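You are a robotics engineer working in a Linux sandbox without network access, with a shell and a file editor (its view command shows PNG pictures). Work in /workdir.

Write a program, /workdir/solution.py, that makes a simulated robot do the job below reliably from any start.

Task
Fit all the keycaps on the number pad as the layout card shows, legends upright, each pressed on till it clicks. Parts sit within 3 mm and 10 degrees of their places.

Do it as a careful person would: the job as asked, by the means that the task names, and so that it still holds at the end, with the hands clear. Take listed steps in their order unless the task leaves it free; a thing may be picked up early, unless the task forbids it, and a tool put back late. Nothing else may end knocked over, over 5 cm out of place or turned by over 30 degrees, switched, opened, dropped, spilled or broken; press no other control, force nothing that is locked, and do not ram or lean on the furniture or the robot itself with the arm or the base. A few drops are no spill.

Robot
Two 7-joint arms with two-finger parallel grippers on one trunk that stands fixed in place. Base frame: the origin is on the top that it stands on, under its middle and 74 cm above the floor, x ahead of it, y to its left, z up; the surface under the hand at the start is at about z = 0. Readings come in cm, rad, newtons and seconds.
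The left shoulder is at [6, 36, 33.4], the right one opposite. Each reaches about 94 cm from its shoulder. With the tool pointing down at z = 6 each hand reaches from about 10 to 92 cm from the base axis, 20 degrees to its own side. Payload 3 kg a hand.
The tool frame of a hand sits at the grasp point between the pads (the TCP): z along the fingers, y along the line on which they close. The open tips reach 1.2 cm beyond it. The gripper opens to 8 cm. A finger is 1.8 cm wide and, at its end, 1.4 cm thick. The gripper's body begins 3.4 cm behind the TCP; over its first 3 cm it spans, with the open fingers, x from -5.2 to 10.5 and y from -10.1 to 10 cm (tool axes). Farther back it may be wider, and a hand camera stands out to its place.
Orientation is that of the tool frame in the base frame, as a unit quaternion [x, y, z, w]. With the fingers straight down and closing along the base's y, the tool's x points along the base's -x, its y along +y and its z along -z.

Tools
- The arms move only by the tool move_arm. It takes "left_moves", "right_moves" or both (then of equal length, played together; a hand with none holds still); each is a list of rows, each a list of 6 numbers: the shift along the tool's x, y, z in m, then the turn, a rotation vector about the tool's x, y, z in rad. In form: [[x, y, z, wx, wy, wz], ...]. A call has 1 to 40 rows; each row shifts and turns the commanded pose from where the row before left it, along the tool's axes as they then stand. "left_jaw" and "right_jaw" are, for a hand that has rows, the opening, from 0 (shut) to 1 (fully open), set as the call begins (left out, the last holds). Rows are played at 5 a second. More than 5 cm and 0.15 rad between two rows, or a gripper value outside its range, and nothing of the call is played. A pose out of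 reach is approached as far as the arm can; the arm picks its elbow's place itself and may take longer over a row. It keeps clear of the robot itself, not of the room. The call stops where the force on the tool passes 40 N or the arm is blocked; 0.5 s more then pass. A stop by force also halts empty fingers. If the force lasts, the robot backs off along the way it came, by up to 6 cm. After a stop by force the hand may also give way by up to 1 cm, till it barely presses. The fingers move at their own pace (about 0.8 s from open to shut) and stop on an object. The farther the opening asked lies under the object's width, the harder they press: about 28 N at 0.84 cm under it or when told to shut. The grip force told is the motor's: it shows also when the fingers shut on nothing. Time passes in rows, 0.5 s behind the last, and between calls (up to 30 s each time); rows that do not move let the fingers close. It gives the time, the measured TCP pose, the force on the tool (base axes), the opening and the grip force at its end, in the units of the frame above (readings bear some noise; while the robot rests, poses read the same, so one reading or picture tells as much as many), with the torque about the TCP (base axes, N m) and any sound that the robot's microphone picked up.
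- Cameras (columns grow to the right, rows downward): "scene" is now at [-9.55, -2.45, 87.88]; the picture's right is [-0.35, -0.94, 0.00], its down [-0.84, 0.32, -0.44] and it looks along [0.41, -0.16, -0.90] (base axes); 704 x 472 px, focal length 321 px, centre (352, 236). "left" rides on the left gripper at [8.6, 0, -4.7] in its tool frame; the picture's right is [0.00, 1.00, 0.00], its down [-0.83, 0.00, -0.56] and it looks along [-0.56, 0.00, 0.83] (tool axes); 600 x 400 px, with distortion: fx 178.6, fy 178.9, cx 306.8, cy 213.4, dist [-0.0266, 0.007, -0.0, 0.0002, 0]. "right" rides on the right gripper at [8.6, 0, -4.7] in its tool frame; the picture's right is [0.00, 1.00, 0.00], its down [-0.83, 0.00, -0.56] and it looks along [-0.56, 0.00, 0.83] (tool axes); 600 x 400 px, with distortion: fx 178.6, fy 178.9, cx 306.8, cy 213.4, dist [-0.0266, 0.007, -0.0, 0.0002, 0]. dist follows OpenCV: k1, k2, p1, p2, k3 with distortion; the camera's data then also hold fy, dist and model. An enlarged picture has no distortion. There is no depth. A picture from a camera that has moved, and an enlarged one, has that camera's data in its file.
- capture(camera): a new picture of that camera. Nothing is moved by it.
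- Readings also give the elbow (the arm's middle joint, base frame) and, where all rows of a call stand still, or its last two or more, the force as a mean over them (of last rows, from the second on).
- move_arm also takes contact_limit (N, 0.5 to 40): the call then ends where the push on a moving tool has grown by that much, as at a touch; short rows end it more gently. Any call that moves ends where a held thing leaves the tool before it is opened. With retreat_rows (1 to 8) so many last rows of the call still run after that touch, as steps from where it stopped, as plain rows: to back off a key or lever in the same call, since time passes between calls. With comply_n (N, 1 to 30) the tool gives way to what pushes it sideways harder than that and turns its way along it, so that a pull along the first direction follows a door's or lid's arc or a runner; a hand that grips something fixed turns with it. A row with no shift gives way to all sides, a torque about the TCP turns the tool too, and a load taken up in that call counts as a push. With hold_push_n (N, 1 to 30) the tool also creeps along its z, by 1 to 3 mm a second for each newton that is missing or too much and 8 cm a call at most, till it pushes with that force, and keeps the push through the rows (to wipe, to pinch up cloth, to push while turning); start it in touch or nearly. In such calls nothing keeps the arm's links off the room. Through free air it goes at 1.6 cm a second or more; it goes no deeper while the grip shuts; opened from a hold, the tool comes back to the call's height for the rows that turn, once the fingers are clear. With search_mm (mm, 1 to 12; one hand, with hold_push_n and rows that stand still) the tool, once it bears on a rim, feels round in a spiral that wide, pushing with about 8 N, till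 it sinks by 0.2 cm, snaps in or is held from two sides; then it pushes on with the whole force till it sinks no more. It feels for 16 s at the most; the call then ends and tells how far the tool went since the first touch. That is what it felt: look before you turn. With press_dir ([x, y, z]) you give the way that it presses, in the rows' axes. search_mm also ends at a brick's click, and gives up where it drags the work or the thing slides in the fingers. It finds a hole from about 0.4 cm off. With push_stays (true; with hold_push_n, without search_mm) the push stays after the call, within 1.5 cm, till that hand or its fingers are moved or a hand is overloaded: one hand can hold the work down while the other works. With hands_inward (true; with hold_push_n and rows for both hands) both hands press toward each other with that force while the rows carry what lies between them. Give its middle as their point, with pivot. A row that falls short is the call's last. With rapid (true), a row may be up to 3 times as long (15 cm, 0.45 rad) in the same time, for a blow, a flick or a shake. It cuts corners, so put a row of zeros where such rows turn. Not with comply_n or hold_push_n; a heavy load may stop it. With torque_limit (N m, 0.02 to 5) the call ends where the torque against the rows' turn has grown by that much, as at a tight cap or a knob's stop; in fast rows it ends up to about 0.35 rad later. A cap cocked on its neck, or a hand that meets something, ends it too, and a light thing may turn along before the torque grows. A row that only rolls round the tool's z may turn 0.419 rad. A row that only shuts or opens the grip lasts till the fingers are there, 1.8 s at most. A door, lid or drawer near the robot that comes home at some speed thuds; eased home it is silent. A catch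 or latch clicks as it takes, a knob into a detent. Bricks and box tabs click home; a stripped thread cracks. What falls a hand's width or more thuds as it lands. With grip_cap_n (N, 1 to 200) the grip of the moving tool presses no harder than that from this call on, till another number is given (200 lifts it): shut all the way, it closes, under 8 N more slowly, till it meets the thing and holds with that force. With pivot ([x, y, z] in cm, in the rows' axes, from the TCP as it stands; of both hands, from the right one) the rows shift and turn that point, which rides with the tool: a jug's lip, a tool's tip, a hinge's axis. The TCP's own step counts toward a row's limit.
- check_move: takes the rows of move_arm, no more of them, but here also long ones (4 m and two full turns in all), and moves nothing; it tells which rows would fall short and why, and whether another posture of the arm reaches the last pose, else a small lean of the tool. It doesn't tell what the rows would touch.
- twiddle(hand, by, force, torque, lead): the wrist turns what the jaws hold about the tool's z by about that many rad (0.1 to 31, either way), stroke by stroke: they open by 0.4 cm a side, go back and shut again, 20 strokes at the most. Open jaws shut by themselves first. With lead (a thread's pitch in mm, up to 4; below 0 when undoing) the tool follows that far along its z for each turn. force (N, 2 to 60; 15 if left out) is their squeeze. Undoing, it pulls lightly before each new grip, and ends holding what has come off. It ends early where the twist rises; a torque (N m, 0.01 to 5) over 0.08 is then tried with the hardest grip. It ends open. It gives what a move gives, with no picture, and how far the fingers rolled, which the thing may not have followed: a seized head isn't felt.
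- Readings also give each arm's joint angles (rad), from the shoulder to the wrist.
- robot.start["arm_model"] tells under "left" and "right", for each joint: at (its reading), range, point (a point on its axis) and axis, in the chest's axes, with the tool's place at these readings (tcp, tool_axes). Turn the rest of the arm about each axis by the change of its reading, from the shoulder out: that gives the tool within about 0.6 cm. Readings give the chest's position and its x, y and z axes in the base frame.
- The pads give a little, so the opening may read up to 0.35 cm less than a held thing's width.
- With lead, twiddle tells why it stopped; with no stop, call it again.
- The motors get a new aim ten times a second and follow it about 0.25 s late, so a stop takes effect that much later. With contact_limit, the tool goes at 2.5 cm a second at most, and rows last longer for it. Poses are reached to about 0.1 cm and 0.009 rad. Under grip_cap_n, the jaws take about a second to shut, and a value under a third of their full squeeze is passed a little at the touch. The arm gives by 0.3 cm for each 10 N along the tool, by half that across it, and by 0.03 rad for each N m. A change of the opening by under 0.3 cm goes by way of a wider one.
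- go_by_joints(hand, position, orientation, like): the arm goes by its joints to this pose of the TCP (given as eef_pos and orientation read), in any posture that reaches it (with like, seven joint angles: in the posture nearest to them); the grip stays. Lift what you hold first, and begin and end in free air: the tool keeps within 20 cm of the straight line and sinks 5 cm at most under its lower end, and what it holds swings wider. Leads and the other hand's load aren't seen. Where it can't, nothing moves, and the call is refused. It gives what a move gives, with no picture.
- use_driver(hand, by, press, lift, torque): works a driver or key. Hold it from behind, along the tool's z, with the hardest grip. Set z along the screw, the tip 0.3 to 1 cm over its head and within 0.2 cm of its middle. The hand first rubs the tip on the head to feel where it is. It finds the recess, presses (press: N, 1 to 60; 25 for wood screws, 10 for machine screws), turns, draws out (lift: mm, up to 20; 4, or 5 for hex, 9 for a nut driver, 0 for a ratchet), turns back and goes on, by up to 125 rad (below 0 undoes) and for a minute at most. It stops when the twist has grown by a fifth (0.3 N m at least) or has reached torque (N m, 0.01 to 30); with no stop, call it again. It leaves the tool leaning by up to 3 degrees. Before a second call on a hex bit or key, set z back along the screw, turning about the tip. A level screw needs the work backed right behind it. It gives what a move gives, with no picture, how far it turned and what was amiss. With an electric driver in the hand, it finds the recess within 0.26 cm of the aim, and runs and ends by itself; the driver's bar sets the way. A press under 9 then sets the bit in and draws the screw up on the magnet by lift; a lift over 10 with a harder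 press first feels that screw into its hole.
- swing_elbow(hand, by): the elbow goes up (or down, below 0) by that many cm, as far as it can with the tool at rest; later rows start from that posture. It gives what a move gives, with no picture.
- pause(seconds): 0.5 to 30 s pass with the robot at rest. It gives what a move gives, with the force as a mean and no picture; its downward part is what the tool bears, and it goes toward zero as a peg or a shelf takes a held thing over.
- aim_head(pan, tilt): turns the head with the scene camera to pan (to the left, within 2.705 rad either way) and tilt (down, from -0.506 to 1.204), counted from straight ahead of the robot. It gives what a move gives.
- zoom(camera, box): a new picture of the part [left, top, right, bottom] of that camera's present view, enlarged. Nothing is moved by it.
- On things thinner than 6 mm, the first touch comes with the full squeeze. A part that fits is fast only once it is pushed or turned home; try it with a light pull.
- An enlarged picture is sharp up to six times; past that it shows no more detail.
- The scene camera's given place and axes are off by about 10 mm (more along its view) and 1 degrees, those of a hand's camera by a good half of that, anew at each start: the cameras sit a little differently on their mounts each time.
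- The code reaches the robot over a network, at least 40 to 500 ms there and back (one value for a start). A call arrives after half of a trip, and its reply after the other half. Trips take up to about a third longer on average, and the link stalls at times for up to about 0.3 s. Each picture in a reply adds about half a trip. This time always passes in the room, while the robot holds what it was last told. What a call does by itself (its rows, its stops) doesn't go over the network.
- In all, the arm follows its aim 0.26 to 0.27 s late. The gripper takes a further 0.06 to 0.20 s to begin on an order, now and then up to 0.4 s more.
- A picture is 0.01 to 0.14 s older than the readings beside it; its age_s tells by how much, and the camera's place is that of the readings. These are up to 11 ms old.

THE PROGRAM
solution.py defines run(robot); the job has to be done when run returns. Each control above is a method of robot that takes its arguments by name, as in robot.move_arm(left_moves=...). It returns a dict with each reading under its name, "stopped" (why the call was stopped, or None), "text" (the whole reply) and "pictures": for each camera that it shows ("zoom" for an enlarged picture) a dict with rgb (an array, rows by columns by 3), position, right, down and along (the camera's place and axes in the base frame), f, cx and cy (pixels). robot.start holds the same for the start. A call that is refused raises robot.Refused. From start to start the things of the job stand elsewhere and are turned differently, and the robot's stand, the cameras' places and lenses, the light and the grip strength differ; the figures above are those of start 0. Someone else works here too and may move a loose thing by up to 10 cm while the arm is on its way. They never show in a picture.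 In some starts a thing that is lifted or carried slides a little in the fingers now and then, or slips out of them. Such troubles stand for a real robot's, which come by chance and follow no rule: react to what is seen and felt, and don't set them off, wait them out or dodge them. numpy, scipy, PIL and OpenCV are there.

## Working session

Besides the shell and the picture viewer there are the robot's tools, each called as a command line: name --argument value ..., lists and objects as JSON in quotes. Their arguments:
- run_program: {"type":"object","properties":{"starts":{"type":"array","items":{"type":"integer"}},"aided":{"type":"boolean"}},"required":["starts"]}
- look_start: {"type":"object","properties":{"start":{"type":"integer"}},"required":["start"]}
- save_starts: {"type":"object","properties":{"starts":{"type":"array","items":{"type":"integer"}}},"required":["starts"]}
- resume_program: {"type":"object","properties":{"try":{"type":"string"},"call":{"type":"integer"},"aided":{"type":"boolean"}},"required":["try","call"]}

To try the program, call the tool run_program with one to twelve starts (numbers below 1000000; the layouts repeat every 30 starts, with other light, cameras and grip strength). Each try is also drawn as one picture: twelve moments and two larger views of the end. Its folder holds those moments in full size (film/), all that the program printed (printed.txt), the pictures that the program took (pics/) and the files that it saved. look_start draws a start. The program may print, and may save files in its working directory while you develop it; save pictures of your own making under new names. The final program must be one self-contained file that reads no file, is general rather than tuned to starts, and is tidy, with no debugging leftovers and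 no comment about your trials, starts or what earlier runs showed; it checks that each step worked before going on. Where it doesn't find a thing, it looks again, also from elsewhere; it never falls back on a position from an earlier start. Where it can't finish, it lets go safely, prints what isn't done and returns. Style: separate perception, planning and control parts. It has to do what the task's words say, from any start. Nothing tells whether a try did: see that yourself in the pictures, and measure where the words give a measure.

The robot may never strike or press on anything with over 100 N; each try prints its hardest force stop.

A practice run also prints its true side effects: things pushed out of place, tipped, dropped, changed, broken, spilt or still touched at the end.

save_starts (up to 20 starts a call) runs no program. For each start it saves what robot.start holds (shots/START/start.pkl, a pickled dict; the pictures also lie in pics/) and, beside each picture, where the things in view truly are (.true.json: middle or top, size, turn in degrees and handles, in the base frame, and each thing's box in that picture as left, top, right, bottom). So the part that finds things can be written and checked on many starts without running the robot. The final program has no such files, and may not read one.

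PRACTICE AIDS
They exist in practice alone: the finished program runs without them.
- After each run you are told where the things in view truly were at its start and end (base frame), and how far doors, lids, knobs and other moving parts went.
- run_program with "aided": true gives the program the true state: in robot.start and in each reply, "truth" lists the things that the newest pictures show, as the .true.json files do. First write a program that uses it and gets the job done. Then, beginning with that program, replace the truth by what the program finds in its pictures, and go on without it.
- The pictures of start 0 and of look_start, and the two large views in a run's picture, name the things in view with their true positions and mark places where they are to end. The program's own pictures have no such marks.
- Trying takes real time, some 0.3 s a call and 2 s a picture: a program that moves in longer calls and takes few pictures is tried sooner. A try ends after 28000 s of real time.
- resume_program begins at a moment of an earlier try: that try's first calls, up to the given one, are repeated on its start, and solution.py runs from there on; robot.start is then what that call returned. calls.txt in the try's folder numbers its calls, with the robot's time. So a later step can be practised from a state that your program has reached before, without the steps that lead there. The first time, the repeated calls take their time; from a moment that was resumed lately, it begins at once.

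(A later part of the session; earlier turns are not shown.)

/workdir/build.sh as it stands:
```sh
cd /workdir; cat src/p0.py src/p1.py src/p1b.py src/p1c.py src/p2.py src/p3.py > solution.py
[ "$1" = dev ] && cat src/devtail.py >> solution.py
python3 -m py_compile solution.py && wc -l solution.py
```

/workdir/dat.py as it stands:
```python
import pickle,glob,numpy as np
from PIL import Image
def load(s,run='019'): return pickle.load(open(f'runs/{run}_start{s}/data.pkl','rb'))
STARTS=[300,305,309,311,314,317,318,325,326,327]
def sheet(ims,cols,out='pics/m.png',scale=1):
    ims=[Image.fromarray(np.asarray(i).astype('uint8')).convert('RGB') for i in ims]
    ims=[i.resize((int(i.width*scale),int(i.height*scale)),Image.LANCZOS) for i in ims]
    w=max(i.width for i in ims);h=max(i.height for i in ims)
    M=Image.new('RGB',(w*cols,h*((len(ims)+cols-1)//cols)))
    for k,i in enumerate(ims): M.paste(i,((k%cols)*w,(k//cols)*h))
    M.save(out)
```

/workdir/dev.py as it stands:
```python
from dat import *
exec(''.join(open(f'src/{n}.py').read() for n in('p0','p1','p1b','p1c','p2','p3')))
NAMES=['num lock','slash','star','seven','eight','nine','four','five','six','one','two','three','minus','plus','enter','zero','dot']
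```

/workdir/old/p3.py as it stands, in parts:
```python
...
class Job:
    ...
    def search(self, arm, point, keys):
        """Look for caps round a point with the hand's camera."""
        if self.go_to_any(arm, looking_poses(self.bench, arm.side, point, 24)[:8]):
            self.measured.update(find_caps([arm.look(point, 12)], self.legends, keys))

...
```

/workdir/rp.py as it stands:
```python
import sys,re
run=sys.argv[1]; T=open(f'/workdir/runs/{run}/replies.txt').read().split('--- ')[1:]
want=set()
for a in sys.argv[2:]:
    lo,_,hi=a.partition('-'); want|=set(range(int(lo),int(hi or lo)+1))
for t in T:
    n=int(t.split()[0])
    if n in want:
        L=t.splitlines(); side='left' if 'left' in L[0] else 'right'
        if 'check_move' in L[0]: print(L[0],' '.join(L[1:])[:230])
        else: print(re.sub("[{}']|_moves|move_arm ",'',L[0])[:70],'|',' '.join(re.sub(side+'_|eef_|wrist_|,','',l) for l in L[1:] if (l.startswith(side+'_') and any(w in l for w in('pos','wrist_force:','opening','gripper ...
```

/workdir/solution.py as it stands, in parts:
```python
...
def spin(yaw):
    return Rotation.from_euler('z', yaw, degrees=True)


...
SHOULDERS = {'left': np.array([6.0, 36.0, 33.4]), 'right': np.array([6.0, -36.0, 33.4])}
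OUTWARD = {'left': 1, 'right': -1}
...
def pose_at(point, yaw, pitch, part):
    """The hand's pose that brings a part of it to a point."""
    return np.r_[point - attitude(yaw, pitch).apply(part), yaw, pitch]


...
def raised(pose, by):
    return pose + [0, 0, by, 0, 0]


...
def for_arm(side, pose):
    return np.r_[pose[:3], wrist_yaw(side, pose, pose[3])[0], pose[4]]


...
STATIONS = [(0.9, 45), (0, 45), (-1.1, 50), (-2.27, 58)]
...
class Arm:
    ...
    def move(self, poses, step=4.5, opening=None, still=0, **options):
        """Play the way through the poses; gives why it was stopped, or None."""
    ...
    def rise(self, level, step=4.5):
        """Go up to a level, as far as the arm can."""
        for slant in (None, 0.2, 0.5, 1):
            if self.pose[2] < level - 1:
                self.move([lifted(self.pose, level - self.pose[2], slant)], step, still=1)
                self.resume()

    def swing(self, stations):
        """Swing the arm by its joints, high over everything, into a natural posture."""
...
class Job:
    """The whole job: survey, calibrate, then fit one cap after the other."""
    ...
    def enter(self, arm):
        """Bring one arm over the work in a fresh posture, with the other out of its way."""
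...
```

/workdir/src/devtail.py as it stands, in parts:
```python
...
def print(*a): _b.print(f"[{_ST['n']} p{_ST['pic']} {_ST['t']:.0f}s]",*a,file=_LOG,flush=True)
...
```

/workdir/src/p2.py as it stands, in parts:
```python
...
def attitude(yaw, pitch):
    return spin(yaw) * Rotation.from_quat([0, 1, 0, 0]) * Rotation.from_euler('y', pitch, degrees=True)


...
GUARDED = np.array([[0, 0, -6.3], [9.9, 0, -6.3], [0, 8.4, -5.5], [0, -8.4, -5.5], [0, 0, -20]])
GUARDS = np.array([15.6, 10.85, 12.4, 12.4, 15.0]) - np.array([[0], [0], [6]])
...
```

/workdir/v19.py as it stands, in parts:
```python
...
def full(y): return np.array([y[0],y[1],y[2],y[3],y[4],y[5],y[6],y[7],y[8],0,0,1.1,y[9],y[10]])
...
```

```bash
cd /workdir && python3 - <<'E'
import pickle,numpy as np
for f in ('027','029'):
    G=pickle.load(open(f'runs/{f}_start17/guard.pkl','rb'))
    print(len(G))
    for g in G[3:6]: print(g)
E
cat runs/029_start17/log.txt | cut -c1-150; python3 rp.py 035_start14 273-282 | cut -c1-700
```

```text
210
('left', -5, 35, 0, 11, array([20.89416161, 34.69692971,  2.63920125, -5.        , 35.        ]), "left hand would fall short: row 14, 15, 16, 17, 18, 19, 20, 21, 22, 23, 24, 25, 26, 27, 28, 29, 30 (row 14: the arm would meet the robot's body; short by 0.7 cm and 0.0 rad; no clear posture reaches the last pose from here)")
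('left', -5, 35, 15, 10, array([21.29319682, 34.64930233,  2.63920125, 10.        , 35.        ]), "left hand would fall short: row 13, 14, 15, 16, 17, 18, 19, 20, 21, 22, 23, 24, 25, 26, 27, 28, 29, 30 (row 13: the arm would meet the robot's body; short by 0.4 cm and 0.0 rad; no clear posture reaches the last pose from here)")
('left', -5, 35, 30, 11, array([20.89856113, 34.67197876,  2.63920125, 25.        , 35.        ]), "left hand would fall short: row 14, 15, 16, 17, 18, 19, 20, 21, 22, 23, 24, 25, 26, 27, 28, 29, 30 (row 14: the arm would meet the robot's body; short by 0.5 cm and 0.0 rad; no clear posture reaches the last pose from here)")
171
('left', -5, 40, -15, 10, array([ 20.22293036,  34.73437525,   2.23776218, -20.        ,
        40.        ]), "left hand would fall short: row 13, 14, 15, 16, 17, 18, 19, 20, 21, 22, 23, 24, 25, 26, 27, 28, 29, 30, 31, 32, 33, 34 (row 13: the arm would meet the robot's body; short by 0.5 cm and 0.0 rad; no clear posture reaches the last pose from here)")
('left', -5, 40, 0, 10, array([20.22755817, 34.75524995,  2.23776218, -5.        , 40.        ]), "left hand would fall short: row 13, 14, 15, 16, 17, 18, 19, 20, 21, 22, 23, 24, 25, 26, 27, 28, 29, 30, 31, 32, 33, 34 (row 13: the arm would meet the robot's body; short by 0.3 cm and 0.0 rad; no clear posture reaches the last pose from here)")
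('left', -5, 40, 15, 10, array([20.22662552, 34.77661113,  2.23776218, 10.        , 40.        ]), "left hand would fall short: row 13, 14, 15, 16, 17, 18, 19, 20, 21, 22, 23, 24, 25, 26, 27, 28, 29, 30, 31, 32, 33, 34 (row 13: the arm would meet the robot's body; short by 0.5 cm and 0.0 rad; no clear posture reaches the last pose from here)")
[9 p0 20s]   enter left
[22 p0 34s] left -5 40 x 13.4 14.0 14.2 14.2 14.2 14.2 13.6 15.2
[31 p0 34s] left -5 48 15.0 12.4 12.6 12.6 12.4 12.6 12.8 12.6 14.2
[40 p0 34s] left -5 55 14.4 11.6 11.4 11.2 11.0 11.2 11.4 11.6 13.2
[49 p0 34s] left -55 40 15.8 13.8 14.4 14.6 14.4 14.6 14.4 13.8 15.8
[58 p0 34s] left -55 48 14.8 12.8 13.0 13.0 12.8 13.0 13.0 12.8 15.0
[67 p0 34s] left -55 55 14.0 11.8 11.8 11.6 11.2 11.6 11.8 11.8 14.2
[76 p0 34s] left -100 40 x? x 14.2 x x 14.2 14.0 13.4 x
[85 p0 34s] left -100 48 x x x x x 12.8 12.8 12.4 15.2
[94 p0 34s] left -100 55 x x x x x x 11.6 11.6 14.4
[94 p0 34s]   enter right
[111 p0 75s] right -20 48 15.6 12.8 13.0 13.0 12.8 13.0 13.0 x? x?
[120 p0 75s] right -20 55 15.0 12.2 11.8 11.6 11.4 11.6 x? x? x?
[129 p0 75s] right -20 -28 x 14.8 13.6 13.4 13.0 13.4 13.6 14.0 x
[138 p0 75s] right -20 -14 18.8 16.4 15.2 15.2 14.9 15.2 15.2 15.8 18.5
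[147 p0 75s] right -20 15 18.8 16.4 18.2 19.7 19.7 19.7 18.5 16.4 18.2
[156 p0 75s] right -80 48 x x x 13.0 12.8 13.0 13.0 12.8 15.4
[165 p0 75s] right -80 55 x x x x? 11.4 11.6 11.8 12.2 14.8
[174 p0 75s] right -80 -28 x 15.2 13.4 13.4 13.0 13.4 13.6 14.8 x
[183 p0 75s] right -80 -14 x 16.4 15.2 15.2 14.9 15.2 15.2 16.4 18.8
[192 p0 75s] right -80 15 x x 18.5 x x x x 16.4 18.8
[192 p0 75s] real 236
273 go_by_joints hand: right, position: [33.9724485721799, -0.75028906 | pos: [33.95 -0.73 39.99] force: [0.2 -0.5 -0.4] opening: 2.16 gripper_force: 0.1
274 check_move {'right_moves': 4} every row is in reach
275 right: 15, right_jaw: 0.6185702445724276 | pos: [21.21 32.28 5.9] force: [0.6 0.1 0.5] opening: 4.95 gripper_force: 0.1
276 zoom camera: right, box: [226, 200, 365, 293] | 
277 right: 6 | pos: [18.77 33.9 3.78] force: [0.0 0.5 -0.3] opening: 4.95 gripper_force: 0.0 right hand out of reach approached as far as the arm can: row 5 (row 5: the arm would meet the robot's body; short by 0.8 cm and 0.0 rad)
278 right: 2 | pos: [18.79 33.9 3.8] force: [-0.1 0.1 -0.6] opening: 4.95 gripper_force: 0.1 right hand out of reach approached as far as the arm can: row 1 (row 1: the arm would meet the robot's body; short by 0.7 cm and 0.0 rad)
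279 right: 2 | pos: [18.79 33.9 3.79] force: [-0.6 0.4 0.3] opening: 4.95 gripper_force: 0.0 right hand out of reach approached as far as the arm can: row 1 (row 1: the arm would meet the robot's body; short by 0.8 cm and 0.0 rad)
280 right: 6 | pos: [18.8 33.94 7.9] force: [-0.2 -0.4 0.3] opening: 4.95 gripper_force: 0.1
281 right: 8 | pos: [18.74 33.88 8.58] force: [0.3 -0.4 -0.3] opening: 4.95 gripper_force: 0.0 right hand out of reach approached as far as the arm can: row 1 (row 1: the arm would meet the robot's body; short by 3.7 cm and 0.0 rad)
282 right: 8 | pos: [24.98 32.61 37.87] force: [0.2 0.6 0.2] opening: 4.95 gripper_force: 0.0
```

```bash
cd /workdir && cat > src/x6.py <<'E'
def _run(robot):
    job=Job(robot); L,R=job.arms
    for arm in job.arms: arm.rise(38)
    for arm in sorted(job.arms, key=lambda arm: -arm.position[1] * OUTWARD[arm.side]):
        arm.swing(STATIONS[1:]); arm.parked=True
    out=[]; rng=np.random.default_rng(int(abs(robot.start['left_eef_pos'][0])*100))
    for arm in (L,R):
        job.enter(arm)
        for opening in (2.5,8):
            arm.move([],opening=opening,still=5)
            for i in range(130):
                base=rng.choice(['left','right']) if i%3==0 else arm.side
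                b=-OUTWARD[base]*rng.uniform(-5,105)
                u=spin(b).apply([1,0,0]); lev=rng.choice([0.3,0.5,0.8,1.5,2.5,4,6])
                B=np.r_[SHOULDERS[base][:2],lev]; pitch=rng.uniform(36,58); th=rng.uniform(-55,55); part=[-.9,0,1.2]
                ps=[for_arm(arm.side,pose_at(B+d*u,b+th,pitch,part)) for d in (19,17,9)]
                for p in ps: p[3]=ps[2][3]
                pre=[raised(ps[0],8)+[6,0,0,0,0]]
                rows=[r for r,_,_ in arm.rows(pre+ps,25,50)]
                try: t=robot.check_move(**{arm.side+'_moves':rows})['text']
                except robot.Refused as e: t='refused'
                out.append((arm.side,base,opening,b,lev,pitch,th,ps[2],len(rows),t))
    _pickle.dump(out,open('guard.pkl','wb'))
E
sh build.sh dev; cat src/x6.py >> solution.py
```

```text
1818 solution.py
```

run_program --starts '[14,9]'

```text
start 14: the program ran to its end; ended at 107 s after 542 calls; force stops 0; side effects: none; picture: runs/036_start14/film.png
truly, at the start (base frame, cm): number pad middle [27.8, 8.5, 1.1], turned -90.0 degrees; num lock keycap middle [18.2, 7.9, 0.6], turned 147.0 degrees; slash keycap middle [17.3, 33.9, 0.6], turned -18.0 degrees; star keycap middle [16.7, -10.6, 0.6], turned -21.0 degrees; minus keycap middle [12.5, 2.3, 0.6], turned -154.0 degrees; seven keycap middle [34.6, -13.4, 1.0], turned -173.0 degrees; eight keycap middle [4.2, 22.0, 0.6], turned 78.0 degrees; nine keycap middle [45.6, 34.1, 0.6], turned 55.0 degrees; plus keycap middle [13.9, -2.5, 0.6], turned 30.0 degrees; four keycap middle [30.2, -23.0, 0.6], turned -57.0 degrees; five keycap middle [30.8, 18.0, 1.0], turned -161.0 degrees; six keycap middle [40.3, 7.6, 0.6], turned 28.0 degrees; one keycap middle [28.1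, 21.7, 1.0], turned 64.0 degrees; two keycap middle [38.0, 12.9, 0.6], turned -27.0 degrees; three keycap middle [28.2, 37.3, 0.6], turned 57.0 degrees; enter keycap middle [34.6, 30.2, 1.0], turned -172.0 degrees
truly, at the end (base frame, cm): number pad middle [27.8, 8.5, 1.1], turned -90.0 degrees; num lock keycap middle [18.2, 7.9, 0.6], turned 147.0 degrees; slash keycap middle [17.3, 33.9, 0.6], turned -18.0 degrees; star keycap middle [16.7, -10.6, 0.6], turned -21.0 degrees; minus keycap middle [12.5, 2.3, 0.6], turned -154.0 degrees; seven keycap middle [34.6, -13.4, 1.0], turned -173.0 degrees; eight keycap middle [4.2, 22.0, 0.6], turned 78.0 degrees; nine keycap middle [45.6, 34.1, 0.6], turned 55.0 degrees; plus keycap middle [13.9, -2.5, 0.6], turned 30.0 degrees; four keycap middle [30.2, -23.0, 0.6], turned -57.0 degrees; five keycap middle [30.8, 18.0, 1.0], turned -161.0 degrees; six keycap middle [40.3, 7.6, 0.6], turned 28.0 degrees; one keycap middle [28.1, 21.7, 1.0], turned 64.0 degrees; two keycap middle [38.0, 12.9, 0.6], turned -27.0 degrees; three keycap middle [28.2, 37.3, 0.6], turned 57.0 degrees; enter keycap middle [34.6, 30.2, 1.0], turned -172.0 degrees
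0 events; [273 p0 44s]   enter right
[542 p0 93s] real 417

start 9: the program ran to its end; ended at 201 s after 542 calls; force stops 0; side effects: none; picture: runs/036_start9/film.png
truly, at the start (base frame, cm): number pad middle [27.8, 3.5, 1.1], turned -90.0 degrees; num lock keycap middle [37.2, 25.0, 1.0], turned 177.0 degrees; slash keycap middle [19.5, -1.4, 0.6], turned -85.0 degrees; star keycap middle [12.0, -25.5, 0.6], turned 123.0 degrees; minus keycap middle [12.7, -2.0, 0.6], turned -138.0 degrees; seven keycap middle [34.6, -18.4, 1.0], turned -173.0 degrees; eight keycap middle [36.5, -14.1, 1.0], turned -136.0 degrees; nine keycap middle [42.6, 11.5, 0.6], turned 56.0 degrees; plus keycap middle [7.4, -7.3, 0.6], turned -138.0 degrees; four keycap middle [16.2, -11.6, 0.6], turned -63.0 degrees; five keycap middle [37.8, 9.2, 0.6], turned 66.0 degrees; six keycap middle [23.2, 19.8, 1.0], turned 39.0 degrees; one keycap middle [28.9, 31.8, 0.6], turned 166.0 degrees; two keycap middle [44.2, -16.3, 0.6], turned 12.0 degrees; three keycap middle [3.8, 24.8, 0.6], turned 99.0 degrees; enter keycap middle [17.0, 5.1, 0.6], turned 167.0 degrees
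truly, at the end (base frame, cm): number pad middle [27.8, 3.5, 1.1], turned -90.0 degrees; num lock keycap middle [37.2, 25.0, 1.0], turned 177.0 degrees; slash keycap middle [19.5, -1.4, 0.6], turned -85.0 degrees; star keycap middle [12.0, -25.5, 0.6], turned 123.0 degrees; minus keycap middle [12.7, -2.0, 0.6], turned -138.0 degrees; seven keycap middle [34.6, -18.4, 1.0], turned -173.0 degrees; eight keycap middle [36.5, -14.1, 1.0], turned -136.0 degrees; nine keycap middle [42.6, 11.5, 0.6], turned 56.0 degrees; plus keycap middle [7.4, -7.3, 0.6], turned -138.0 degrees; four keycap middle [16.2, -11.6, 0.6], turned -63.0 degrees; five keycap middle [37.8, 9.2, 0.6], turned 66.0 degrees; six keycap middle [23.2, 19.8, 1.0], turned 39.0 degrees; one keycap middle [28.9, 31.8, 0.6], turned 166.0 degrees; two keycap middle [44.2, -16.3, 0.6], turned 12.0 degrees; three keycap middle [3.8, 24.8, 0.6], turned 99.0 degrees; enter keycap middle [17.0, 5.1, 0.6], turned 167.0 degrees
0 events; [273 p0 68s]   enter right
[542 p0 164s] real 471
```

```bash
cd /workdir && cat > v26.py <<'E'
from dev import *
import collections
G=sum((pickle.load(open(f'runs/036_start{s}/guard.pkl','rb')) for s in (14,9)),[])
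D=[];C=collections.Counter()
for side,base,op,b,lev,pitch,th,p,n,t in G:
    m=re.search(r"\(row (\d+): (.*?); short by ([\d.]+) cm and ([\d.]+) rad",t)
    if not m: C[t[:40]]+=1; continue
    C[(int(m[1])-n,m[2],side==base)]+=1
    if int(m[1])==n and 'body' in m[2]:
        D.append((side==base,OUTWARD[base],op,b,lev,pitch,th,9+float(m[3]),float(m[4])))
print(C)
D=np.array(D); np.save('guardD.npy',D); print(len(D))
print(np.unique(np.round(D[:,7],1),return_counts=True))
def need(h,p):
    R=attitude(h,p); Gd=R.apply(GUARDED-[-.9,0,1.2])[:,:2]
    return max(max(-g[0]+np.sqrt(max(r*r-g[1]**2,0)),0) for g,r in zip(Gd,GUARDS[0]))
E=np.array([d[7]-need(d[6],d[5]) for d in D])
for name,col,edges in (('own',0,[-.5,.5,1.5]),('op',2,[0,4,9]),('lev',4,[0,.4,.6,1,2,3,5,7]),('pitch',5,[36,40,44,48,52,55,58]),('th',6,[-55,-45,-30,-15,0,15,30,45,55])):
    print(name,[(f'{a}..{b}',np.percentile(E[(D[:,col]>a)&(D[:,col]<=b)],[10,50,90]).round(2).tolist()) for a,b in zip(edges,edges[1:])])
bb=-D[:,3]*D[:,1]
print([(a,np.percentile(E[(bb>a)&(bb<=a+15)],[10,50,90]).round(2).tolist()) for a in range(-5,105,15)])
E
python3 v26.py
```

```text
Counter({(0, "the arm would meet the robot's body", True): 689, (0, "the arm would meet the robot's body", False): 105, (0, 'joint 4 at its end (1 is at the shoulder)', True): 87, (-2, "the arm would meet the robot's body", True): 72, (-3, "the arm would meet the robot's body", True): 30, (-3, 'the arm is stretched', False): 23, (-2, "the arm would meet the robot's body", False): 11, (-3, "the arm would meet the robot's body", False): 6, (0, 'the arm would meet the other arm', False): 4, (-1, "the arm would meet the robot's body", True): 3, (-4, "the arm would meet the robot's body", False): 2, (-3, 'joint 5, 6 at its end (1 is at the shoulder)', False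): 2, (-2, 'joint 2, 5 at its end (1 is at the shoulder)', False): 2, (-1, "the arm would meet the robot's body", False): 2, (-3, 'joint 2, 7 at its end (1 is at the shoulder)', False): 1, (-2, 'joint 5 at its end (1 is at the shoulder)', False): 1})
794
(array([10.5, 10.8, 10.9, 11. , 11.1, 11.2, 11.3, 11.4, 11.5, 11.6, 11.7,
       11.8, 11.9, 12. , 12.1, 12.2, 12.3, 12.4, 12.5, 12.6, 12.7, 12.8,
       12.9, 13. , 13.1, 13.2, 13.3, 13.4, 13.5, 13.6, 13.7, 13.8, 13.9,
       14. , 14.1, 14.2, 14.3, 14.4, 14.5, 14.6, 14.7, 14.8, 14.9, 15. ,
       15.1, 15.2, 15.3, 15.4, 15.5, 15.6, 15.7, 15.8, 16.2, 16.4, 16.6,
       16.8]), array([ 1,  1,  2, 10,  4, 10,  5,  9, 11, 15, 16, 13, 15, 10, 26, 28, 13,
       17, 20, 26, 29, 23, 24, 21, 24, 16,  7, 23, 28, 22, 17, 11, 28, 25,
       27, 18, 20, 23, 19, 12, 13,  9, 13, 19, 18, 13, 15,  7,  7,  2,  2,
        2,  1,  2,  1,  1]))
own [('-0.5..0.5', [0.12, 0.75, 1.79]), ('0.5..1.5', [0.3, 0.82, 2.04])]
op [('0..4', [0.24, 0.77, 1.38]), ('4..9', [0.27, 0.9, 2.41])]
lev [('0..0.4', [0.4, 0.8, 1.22]), ('0.4..0.6', [0.4, 0.8, 1.11]), ('0.6..1', [0.39, 0.78, 1.55]), ('1..2', [0.39, 0.91, 1.86]), ('2..3', [0.43, 0.89, 2.28]), ('3..5', [-1.0, 0.98, 2.59]), ('5..7', [-2.37, 0.54, 2.02])]
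pitch [('36..40', [-1.26, 0.55, 1.03]), ('40..44', [0.26, 0.68, 1.28]), ('44..48', [0.25, 0.8, 1.47]), ('48..52', [0.32, 0.85, 1.91]), ('52..55', [0.42, 1.06, 2.34]), ('55..58', [0.6, 1.2, 2.86])]
th [('-55..-45', [0.62, 1.11, 2.7]), ('-45..-30', [0.72, 1.08, 2.1]), ('-30..-15', [0.45, 0.82, 1.51]), ('-15..0', [-0.18, 0.49, 0.78]), ('0..15', [-1.08, 0.47, 0.77]), ('15..30', [-0.15, 0.74, 1.26]), ('30..45', [0.6, 1.08, 2.17]), ('45..55', [0.63, 1.38, 2.85])]
[(-5, [0.05, 0.65, 1.81]), (10, [0.24, 0.67, 1.63]), (25, [0.37, 0.87, 2.07]), (40, [0.36, 1.0, 2.07]), (55, [-0.12, 0.88, 2.04]), (70, [0.3, 0.86, 1.97]), (85, [0.39, 0.74, 2.53]), (100, [0.51, 0.63, 0.99])]
```

```bash
cd /workdir && cat > v27.py <<'E'
from dev import *
import matplotlib; matplotlib.use('Agg')
import matplotlib.pyplot as plt
D=np.load('guardD.npy')
fig,ax=plt.subplots(4,4,figsize=(18,15))
for i,(op) in enumerate((2.5,8)):
  for j,(l0,l1) in enumerate(((0,.9),(1,2),(2,3),(3,7))):
    m=(D[:,2]==op)&(D[:,4]>l0)&(D[:,4]<=l1)
    s=ax[i,j].scatter(abs(D[m,6]),D[m,7],c=D[m,5],cmap='jet',vmin=36,vmax=58); ax[i,j].set_title(f'op{op} lev {l0}-{l1}'); ax[i,j].set_ylim(10,17); ax[i,j].grid()
    m&=abs(D[:,6])<42
    s=ax[2+i,j].scatter(D[m,5],D[m,7],c=abs(D[m,6]),cmap='jet',vmin=0,vmax=42); ax[2+i,j].set_ylim(10,17); ax[2+i,j].grid()
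plt.tight_layout(); plt.savefig('pics/m.png',dpi=70)
E
python3 v27.py
```

```text
Traceback (most recent call last):
  File "/workdir/v27.py", line 2, in <module>
    import matplotlib; matplotlib.use('Agg')
    ^^^^^^^^^^^^^^^^^
ModuleNotFoundError: No module named 'matplotlib'
```

View /workdir/pics/m.png

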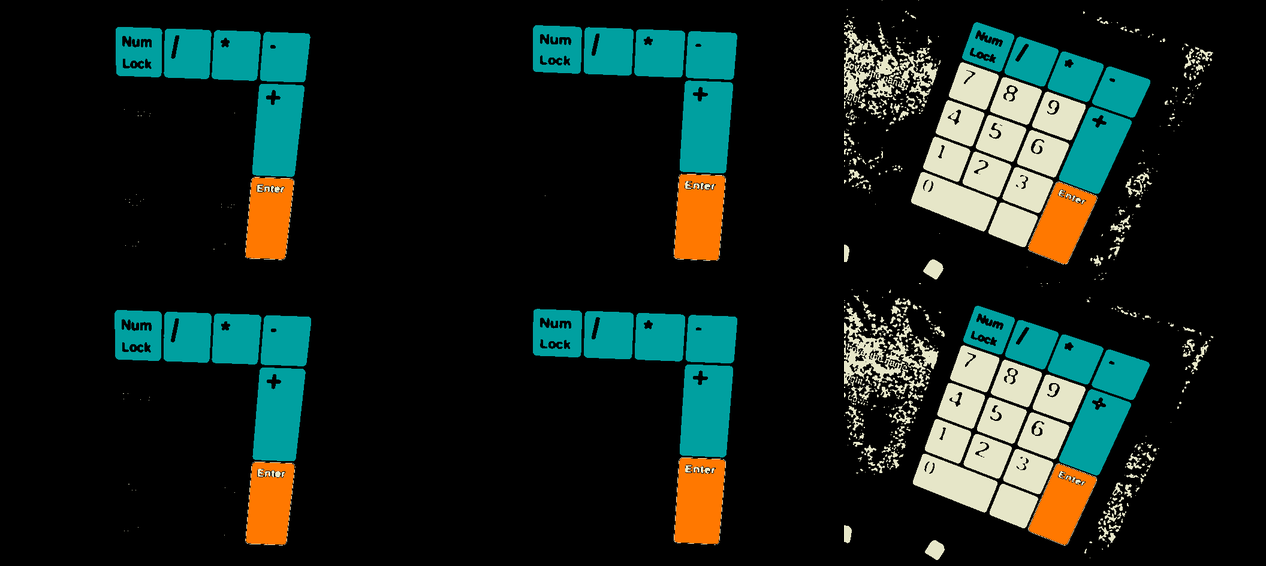

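```bash
cd /workdir && cat > plot.py <<'E'
import cv2,numpy as np
def scatter(x,y,c,xr,yr,cr,title,size=(380,300)):
    W,H=size; im=np.full((H,W,3),255,np.uint8)
    X=lambda v:int(30+(v-xr[0])/(xr[1]-xr[0])*(W-40)); Y=lambda v:int(H-20-(v-yr[0])/(yr[1]-yr[0])*(H-40))
    for v in np.linspace(*yr,8): cv2.line(im,(30,Y(v)),(W-10,Y(v)),(220,220,220)); cv2.putText(im,f'{v:.3g}',(0,Y(v)+4),0,.35,(0,0,0))
    for v in np.linspace(*xr,6): cv2.line(im,(X(v),20),(X(v),H-20),(220,220,220)); cv2.putText(im,f'{v:.3g}',(X(v)-8,H-5),0,.35,(0,0,0))
    col=cv2.applyColorMap(np.uint8(np.clip((np.asarray(c)-cr[0])/(cr[1]-cr[0]),0,1)*255).reshape(-1,1),cv2.COLORMAP_JET)[:,0] if len(x) else []
    for a,b,k in zip(x,y,col): cv2.circle(im,(X(a),Y(b)),3,k.tolist(),-1)
    cv2.putText(im,title,(40,14),0,.45,(0,0,0)); return im
def save(rows): cv2.imwrite('pics/m.png',np.vstack([np.hstack(r) for r in rows]))
E
cat > v27.py <<'E'
from plot import *
D=np.load('guardD.npy'); R=[[],[],[],[]]
for i,(op) in enumerate((2.5,8)):
  for j,(l0,l1) in enumerate(((0,.9),(1,2),(2,3),(3,7))):
    m=(D[:,2]==op)&(D[:,4]>l0)&(D[:,4]<=l1)
    R[i].append(scatter(abs(D[m,6]),D[m,7],D[m,5],(0,55),(10,17),(36,58),f'op{op} lev {l0}-{l1}: d vs heading, c=pitch'))
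    m&=abs(D[:,6])<42
    R[2+i].append(scatter(D[m,5],D[m,7],abs(D[m,6]),(35,60),(10,17),(0,42),f'op{op} d vs pitch, c=heading'))
save(R)
E
python3 v27.py
```

```text
(no output)
```

View /workdir/pics/m.png

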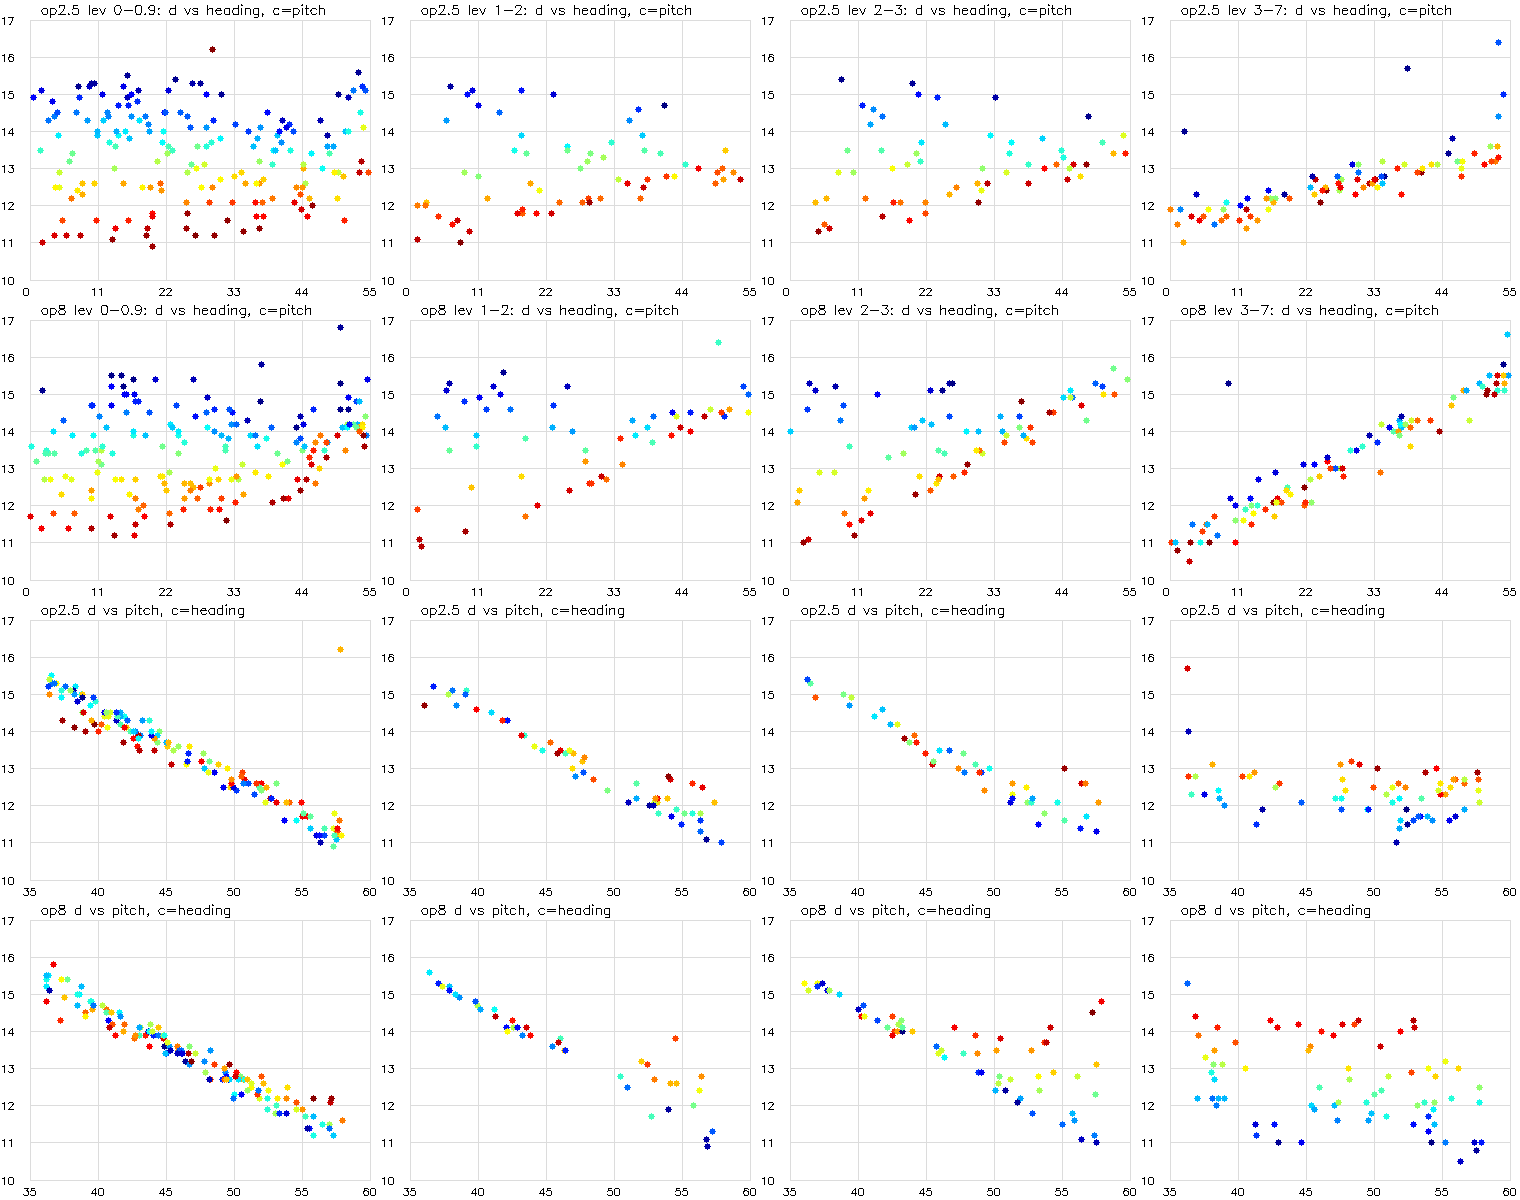

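```bash
cd /workdir && cat > v28.py <<'E'
from dev import *
from plot import *
D=np.load('guardD.npy'); D=D[D[:,8]<0.02]
own,sgn,op,b,lev,pitch,th,d=D[:,:8].T
R=np.array([attitude(t,p).as_matrix() for t,p in zip(th,pitch)])
def need(pts):
    G=np.einsum('nij,nkj->nki',R,pts-np.array([-.9,0,1.2]))
    return G
def reach(G,r): return np.maximum(-G[...,0]+np.sqrt(np.maximum(r*r-G[...,1]**2,0))-99*(r<abs(G[...,1])),0)
n=len(D)
def sym(x,y,z): 
    y=np.broadcast_to(y,(n,)); return np.stack([np.c_[np.full(n,x),s*y,np.full(n,z)] for s in(1,-1)],1)
# camera, low
m=(lev<3)&(abs(th)<42)&((op<3)&(lev<1)|(pitch<48)&(abs(th)<25))
f=lambda q:(reach(need(sym(q[0],q[1],q[2])),q[3]+q[4]*np.sin(np.radians(2*b*-sgn))[:,None]**2).max(1)-d)[m]
s=least_squares(f,[10,1,-6,11,0],loss='soft_l1',f_scale=.1); print('camera',s.x.round(2),np.percentile(s.fun,[5,25,50,75,95]).round(2),m.sum())
P=[[scatter((b*-sgn)[m],s.fun,own[m],(-5,105),(-.7,.7),(0,1),'cam res vs bearing'),scatter(th[m],s.fun,pitch[m],(-50,50),(-.7,.7),(36,58),'vs heading'),scatter(lev[m],s.fun,pitch[m],(0,3),(-.7,.7),(36,58),'vs level')]]
cam=reach(need(sym(*s.x[:3])),s.x[3]+s.x[4]/2).max(1)
m2=(lev>3)&(pitch>40)&(abs(th)<45)
f=lambda q:(reach(need(sym(q[0],op/2+q[1],q[2])),q[3]).max(1)-d)[m2]
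s=least_squares(f,[0,1,0,11],loss='soft_l1',f_scale=.1); print('finger',s.x.round(2),np.percentile(s.fun,[5,25,50,75,95]).round(2),m2.sum())
P+=[[scatter((b*-sgn)[m2],s.fun,own[m2],(-5,105),(-.7,.7),(0,1),'finger res vs bearing'),scatter(th[m2],s.fun,op[m2],(-50,50),(-.7,.7),(2,8),'vs heading'),scatter(lev[m2],s.fun,pitch[m2],(0,7),(-.7,.7),(36,58),'vs level')]]
fin=reach(need(sym(s.x[0],op/2+s.x[1],s.x[2])),s.x[3]).max(1)
m3=(fin>cam)&(abs(th)<46)&(lev<3)
m4=(lev<1)
P+=[[scatter(lev[m3]+np.random.rand(m3.sum())*.1,(d-fin)[m3],(d-cam)[m3],(0,3),(-2.5,1),(0,1),'d-finger vs level, c=d-cam'),scatter(abs(th)[m4&(op>3)],(d-cam)[m4&(op>3)],lev[m4&(op>3)],(30,55),(-1,2.5),(.3,.8),'op8 d-cam vs heading, c=lev'),scatter(abs(th)[m4&(op<3)],(d-cam)[m4&(op<3)],pitch[m4&(op<3)],(30,55),(-1,2.5),(36,58),'op2.5 d-cam vs heading, c=pitch')]]
save(P)
E
python3 v28.py
```

```text
camera [ 9.84  1.13 -4.75 10.07  0.24] [-0.24 -0.09 -0.01  0.1   0.22] 250
finger [-0.86  0.7  -0.48 12.94] [-0.37 -0.1  -0.02  0.15  0.52] 116
```

View /workdir/pics/m.png

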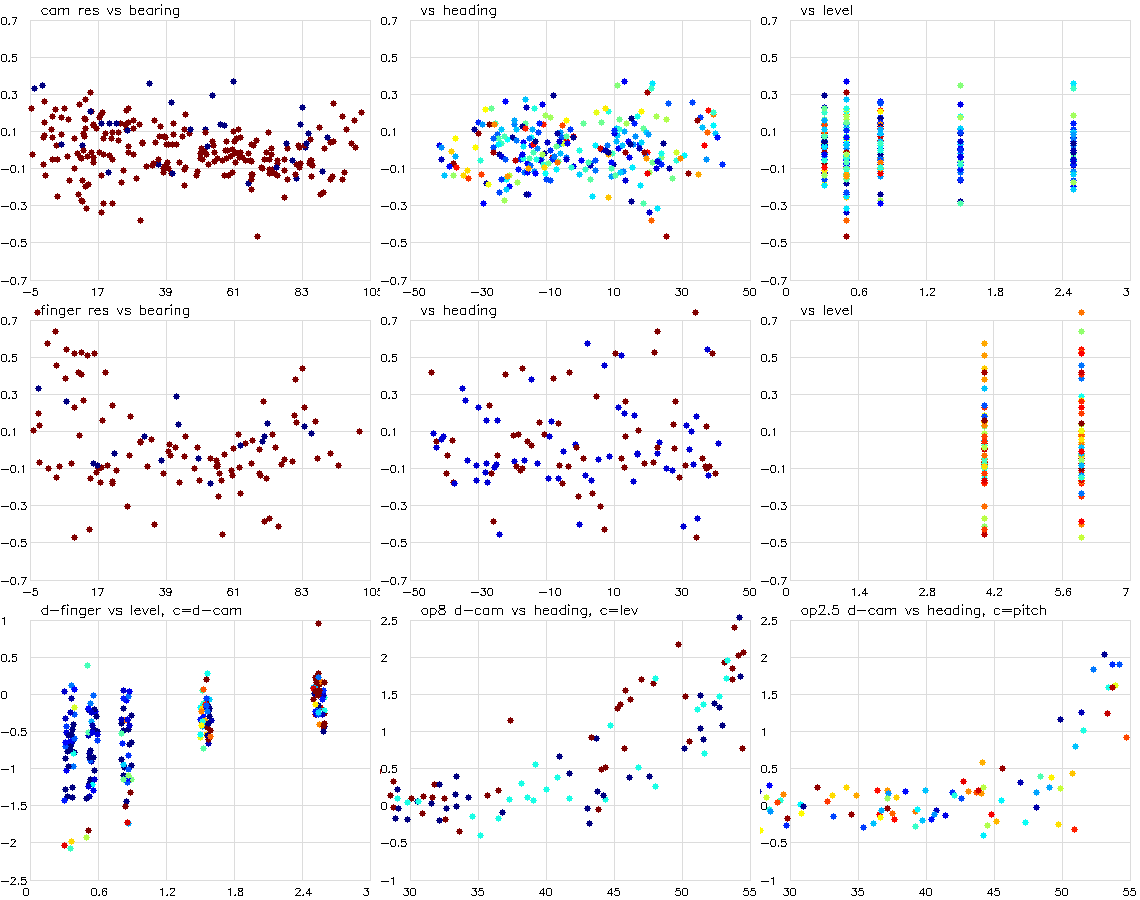

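```bash
cd /workdir && cat >> v28.py <<'E'
def model(q):
    cam=reach(need(sym(9.85,1.1,-4.75)),10.2).max(1)*(lev<3)
    G=need(sym(-.9,op/2+.7,-.5)); fin=reach(G,np.where(lev[:,None]<1,q[0],np.where(lev[:,None]<2,q[1],12.95))).max(1)
    side=reach(need(sym(q[2],q[3],q[4])),q[5]).max(1)
    mid=reach(need(sym(0,0,-6.3)),15.6).max(1)
    return np.array([cam,fin,side,mid])
s=least_squares(lambda q:model(q).max(0)-d,[11.2,12.6,0,8.4,-5.5,12.4],loss='soft_l1',f_scale=.1); print(s.x.round(2),np.percentile(s.fun,[2,5,25,50,75,95,98]).round(2))
w=model(s.x).argmax(0); print(np.bincount(w))
for k in range(4): print(k,np.percentile(s.fun[w==k],[5,25,50,75,95]).round(2) if (w==k).any() else '')
for i in np.where((lev<1)&(op>3)&(abs(th)>40))[0][np.argsort(abs(th[(lev<1)&(op>3)&(abs(th)>40)]))][:45]:
    G=need(sym(-.9,op/2+.7,-.5))[i]; g=np.hypot(d[i]+G[:,0],G[:,1]).min()
    print(round(th[i]),round(pitch[i]),lev[i],d[i],model(s.x)[:3,i].round(1),'finger dist',g.round(1),'z',(G[0,2]+lev[i]).round(2),'b',round(-b[i]*sgn[i]))
E
python3 v28.py
```

```text
camera [ 9.84  1.13 -4.75 10.07  0.24] [-0.24 -0.09 -0.01  0.1   0.22] 250
finger [-0.86  0.7  -0.48 12.94] [-0.37 -0.1  -0.02  0.15  0.52] 116
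[11.69 12.57  5.19 10.12 -1.07  6.07] [-0.51 -0.37 -0.13 -0.02  0.14  0.4   0.52]
[436 307  47   4]
0 [-0.28 -0.1  -0.    0.13  0.35]
1 [-0.42 -0.15 -0.03  0.14  0.48]
2 [-0.52 -0.15 -0.    0.16  0.59]
3 [-3.19 -2.44 -1.14 -0.09  0.1 ]
40 47 0.5 13.4 [13.2 12.9  0. ] finger dist 12.1 z 1.67 b 2
41 50 0.5 13.1 [12.7 12.9  0. ] finger dist 11.9 z 1.6 b 43
41 57 0.3 12.2 [11.5 12.8  0. ] finger dist 11.1 z 1.22 b 36
42 47 0.5 13.2 [13.1 13.1 10.1] finger dist 11.8 z 1.66 b 39
-42 56 0.3 12.2 [11.8 12.9  0. ] finger dist 11.1 z 1.25 b 6
43 42 0.3 13.7 [13.7 13.3 12.1] finger dist 12.1 z 1.57 b 5
43 36 0.3 14.1 [14.3 13.4 13. ] finger dist 12.3 z 1.67 b 98
-43 56 0.8 12.7 [11.8 13.   0. ] finger dist 11.4 z 1.76 b 71
-44 58 0.3 12.4 [11.5 13.   0. ] finger dist 11.1 z 1.21 b 40
44 37 0.3 14.4 [14.2 13.5 13.1] finger dist 12.6 z 1.66 b 29
-44 40 0.8 13.8 [13.8 13.4 12.6] finger dist 12.1 z 2.09 b 1
44 47 0.8 13.5 [13.  13.3 11.3] finger dist 11.9 z 1.96 b 86
-44 38 0.3 14.2 [14.1 13.5 13.1] finger dist 12.4 z 1.64 b 13
44 43 0.5 13.6 [13.5 13.4 12.3] finger dist 11.9 z 1.74 b 7
44 47 0.8 13.6 [13.1 13.3 11.6] finger dist 12.0 z 1.97 b 40
-45 57 0.5 12.7 [11.6 13.2  0. ] finger dist 11.3 z 1.43 b 25
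45 54 0.8 13.3 [12.  13.2  9.8] finger dist 11.7 z 1.79 b 65
45 56 0.8 13.1 [11.7 13.2  9.1] finger dist 11.6 z 1.75 b 40
46 40 0.8 14.6 [13.8 13.6 13.3] finger dist 12.7 z 2.11 b 17
46 55 0.8 13.5 [12.  13.3 10.1] finger dist 11.9 z 1.79 b 73
-46 53 0.3 12.6 [12.2 13.3 10.8] finger dist 11.0 z 1.33 b 63
46 52 0.8 13.7 [12.3 13.4 11. ] finger dist 12.0 z 1.84 b 46
47 51 0.5 13.0 [12.5 13.4 11.6] finger dist 11.3 z 1.58 b -4
47 53 0.8 13.9 [12.2 13.4 11.2] finger dist 12.1 z 1.83 b 44
48 45 0.3 13.5 [13.1 13.6 12.9] finger dist 11.6 z 1.49 b 84
-48 54 0.8 13.7 [12.1 13.5 11.3] finger dist 11.9 z 1.81 b 13
-48 57 0.5 13.3 [11.6 13.4 10.5] finger dist 11.6 z 1.42 b 80
-48 42 0.5 13.7 [13.4 13.7 13.6] finger dist 11.7 z 1.76 b 16
-50 56 0.8 13.9 [11.7 13.6 11.5] finger dist 12.0 z 1.75 b 89
-50 36 0.3 14.6 [13.8 14.  14.8] finger dist 12.2 z 1.67 b 12
50 37 0.3 16.8 [13.8 14.  14.8] finger dist 14.3 z 1.67 b 91
-50 36 0.8 15.3 [13.8 14.  14.9] finger dist 12.9 z 2.17 b 78
-51 43 0.8 14.1 [13.2 13.9 14.1] finger dist 11.9 z 2.04 b 56
-51 52 0.5 13.5 [12.2 13.8 12.7] finger dist 11.4 z 1.54 b 81
51 48 0.3 14.2 [12.7 13.9 13.6] finger dist 12.0 z 1.44 b 63
51 44 0.3 14.1 [13.1 14.  14.1] finger dist 11.8 z 1.52 b 51
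-52 39 0.5 14.9 [13.5 14.1 14.8] finger dist 12.5 z 1.83 b 84
-52 36 0.3 14.6 [13.7 14.1 15.1] finger dist 12.1 z 1.67 b 31
-52 39 0.5 14.2 [13.5 14.1 14.8] finger dist 11.8 z 1.82 b 24
-52 46 0.3 14.2 [12.8 14.  14. ] finger dist 11.9 z 1.47 b 79
-53 40 0.5 14.8 [13.3 14.2 14.9] finger dist 12.3 z 1.8 b 9
53 47 0.3 14.1 [12.8 14.  14.1] finger dist 11.7 z 1.47 b -2
-53 43 0.3 14.2 [13.1 14.1 14.6] finger dist 11.8 z 1.55 b 18
-53 52 0.8 14.1 [12.2 14.  13.3] finger dist 11.8 z 1.84 b 30
53 43 0.5 14.8 [13.1 14.1 14.6] finger dist 12.3 z 1.74 b 55
```

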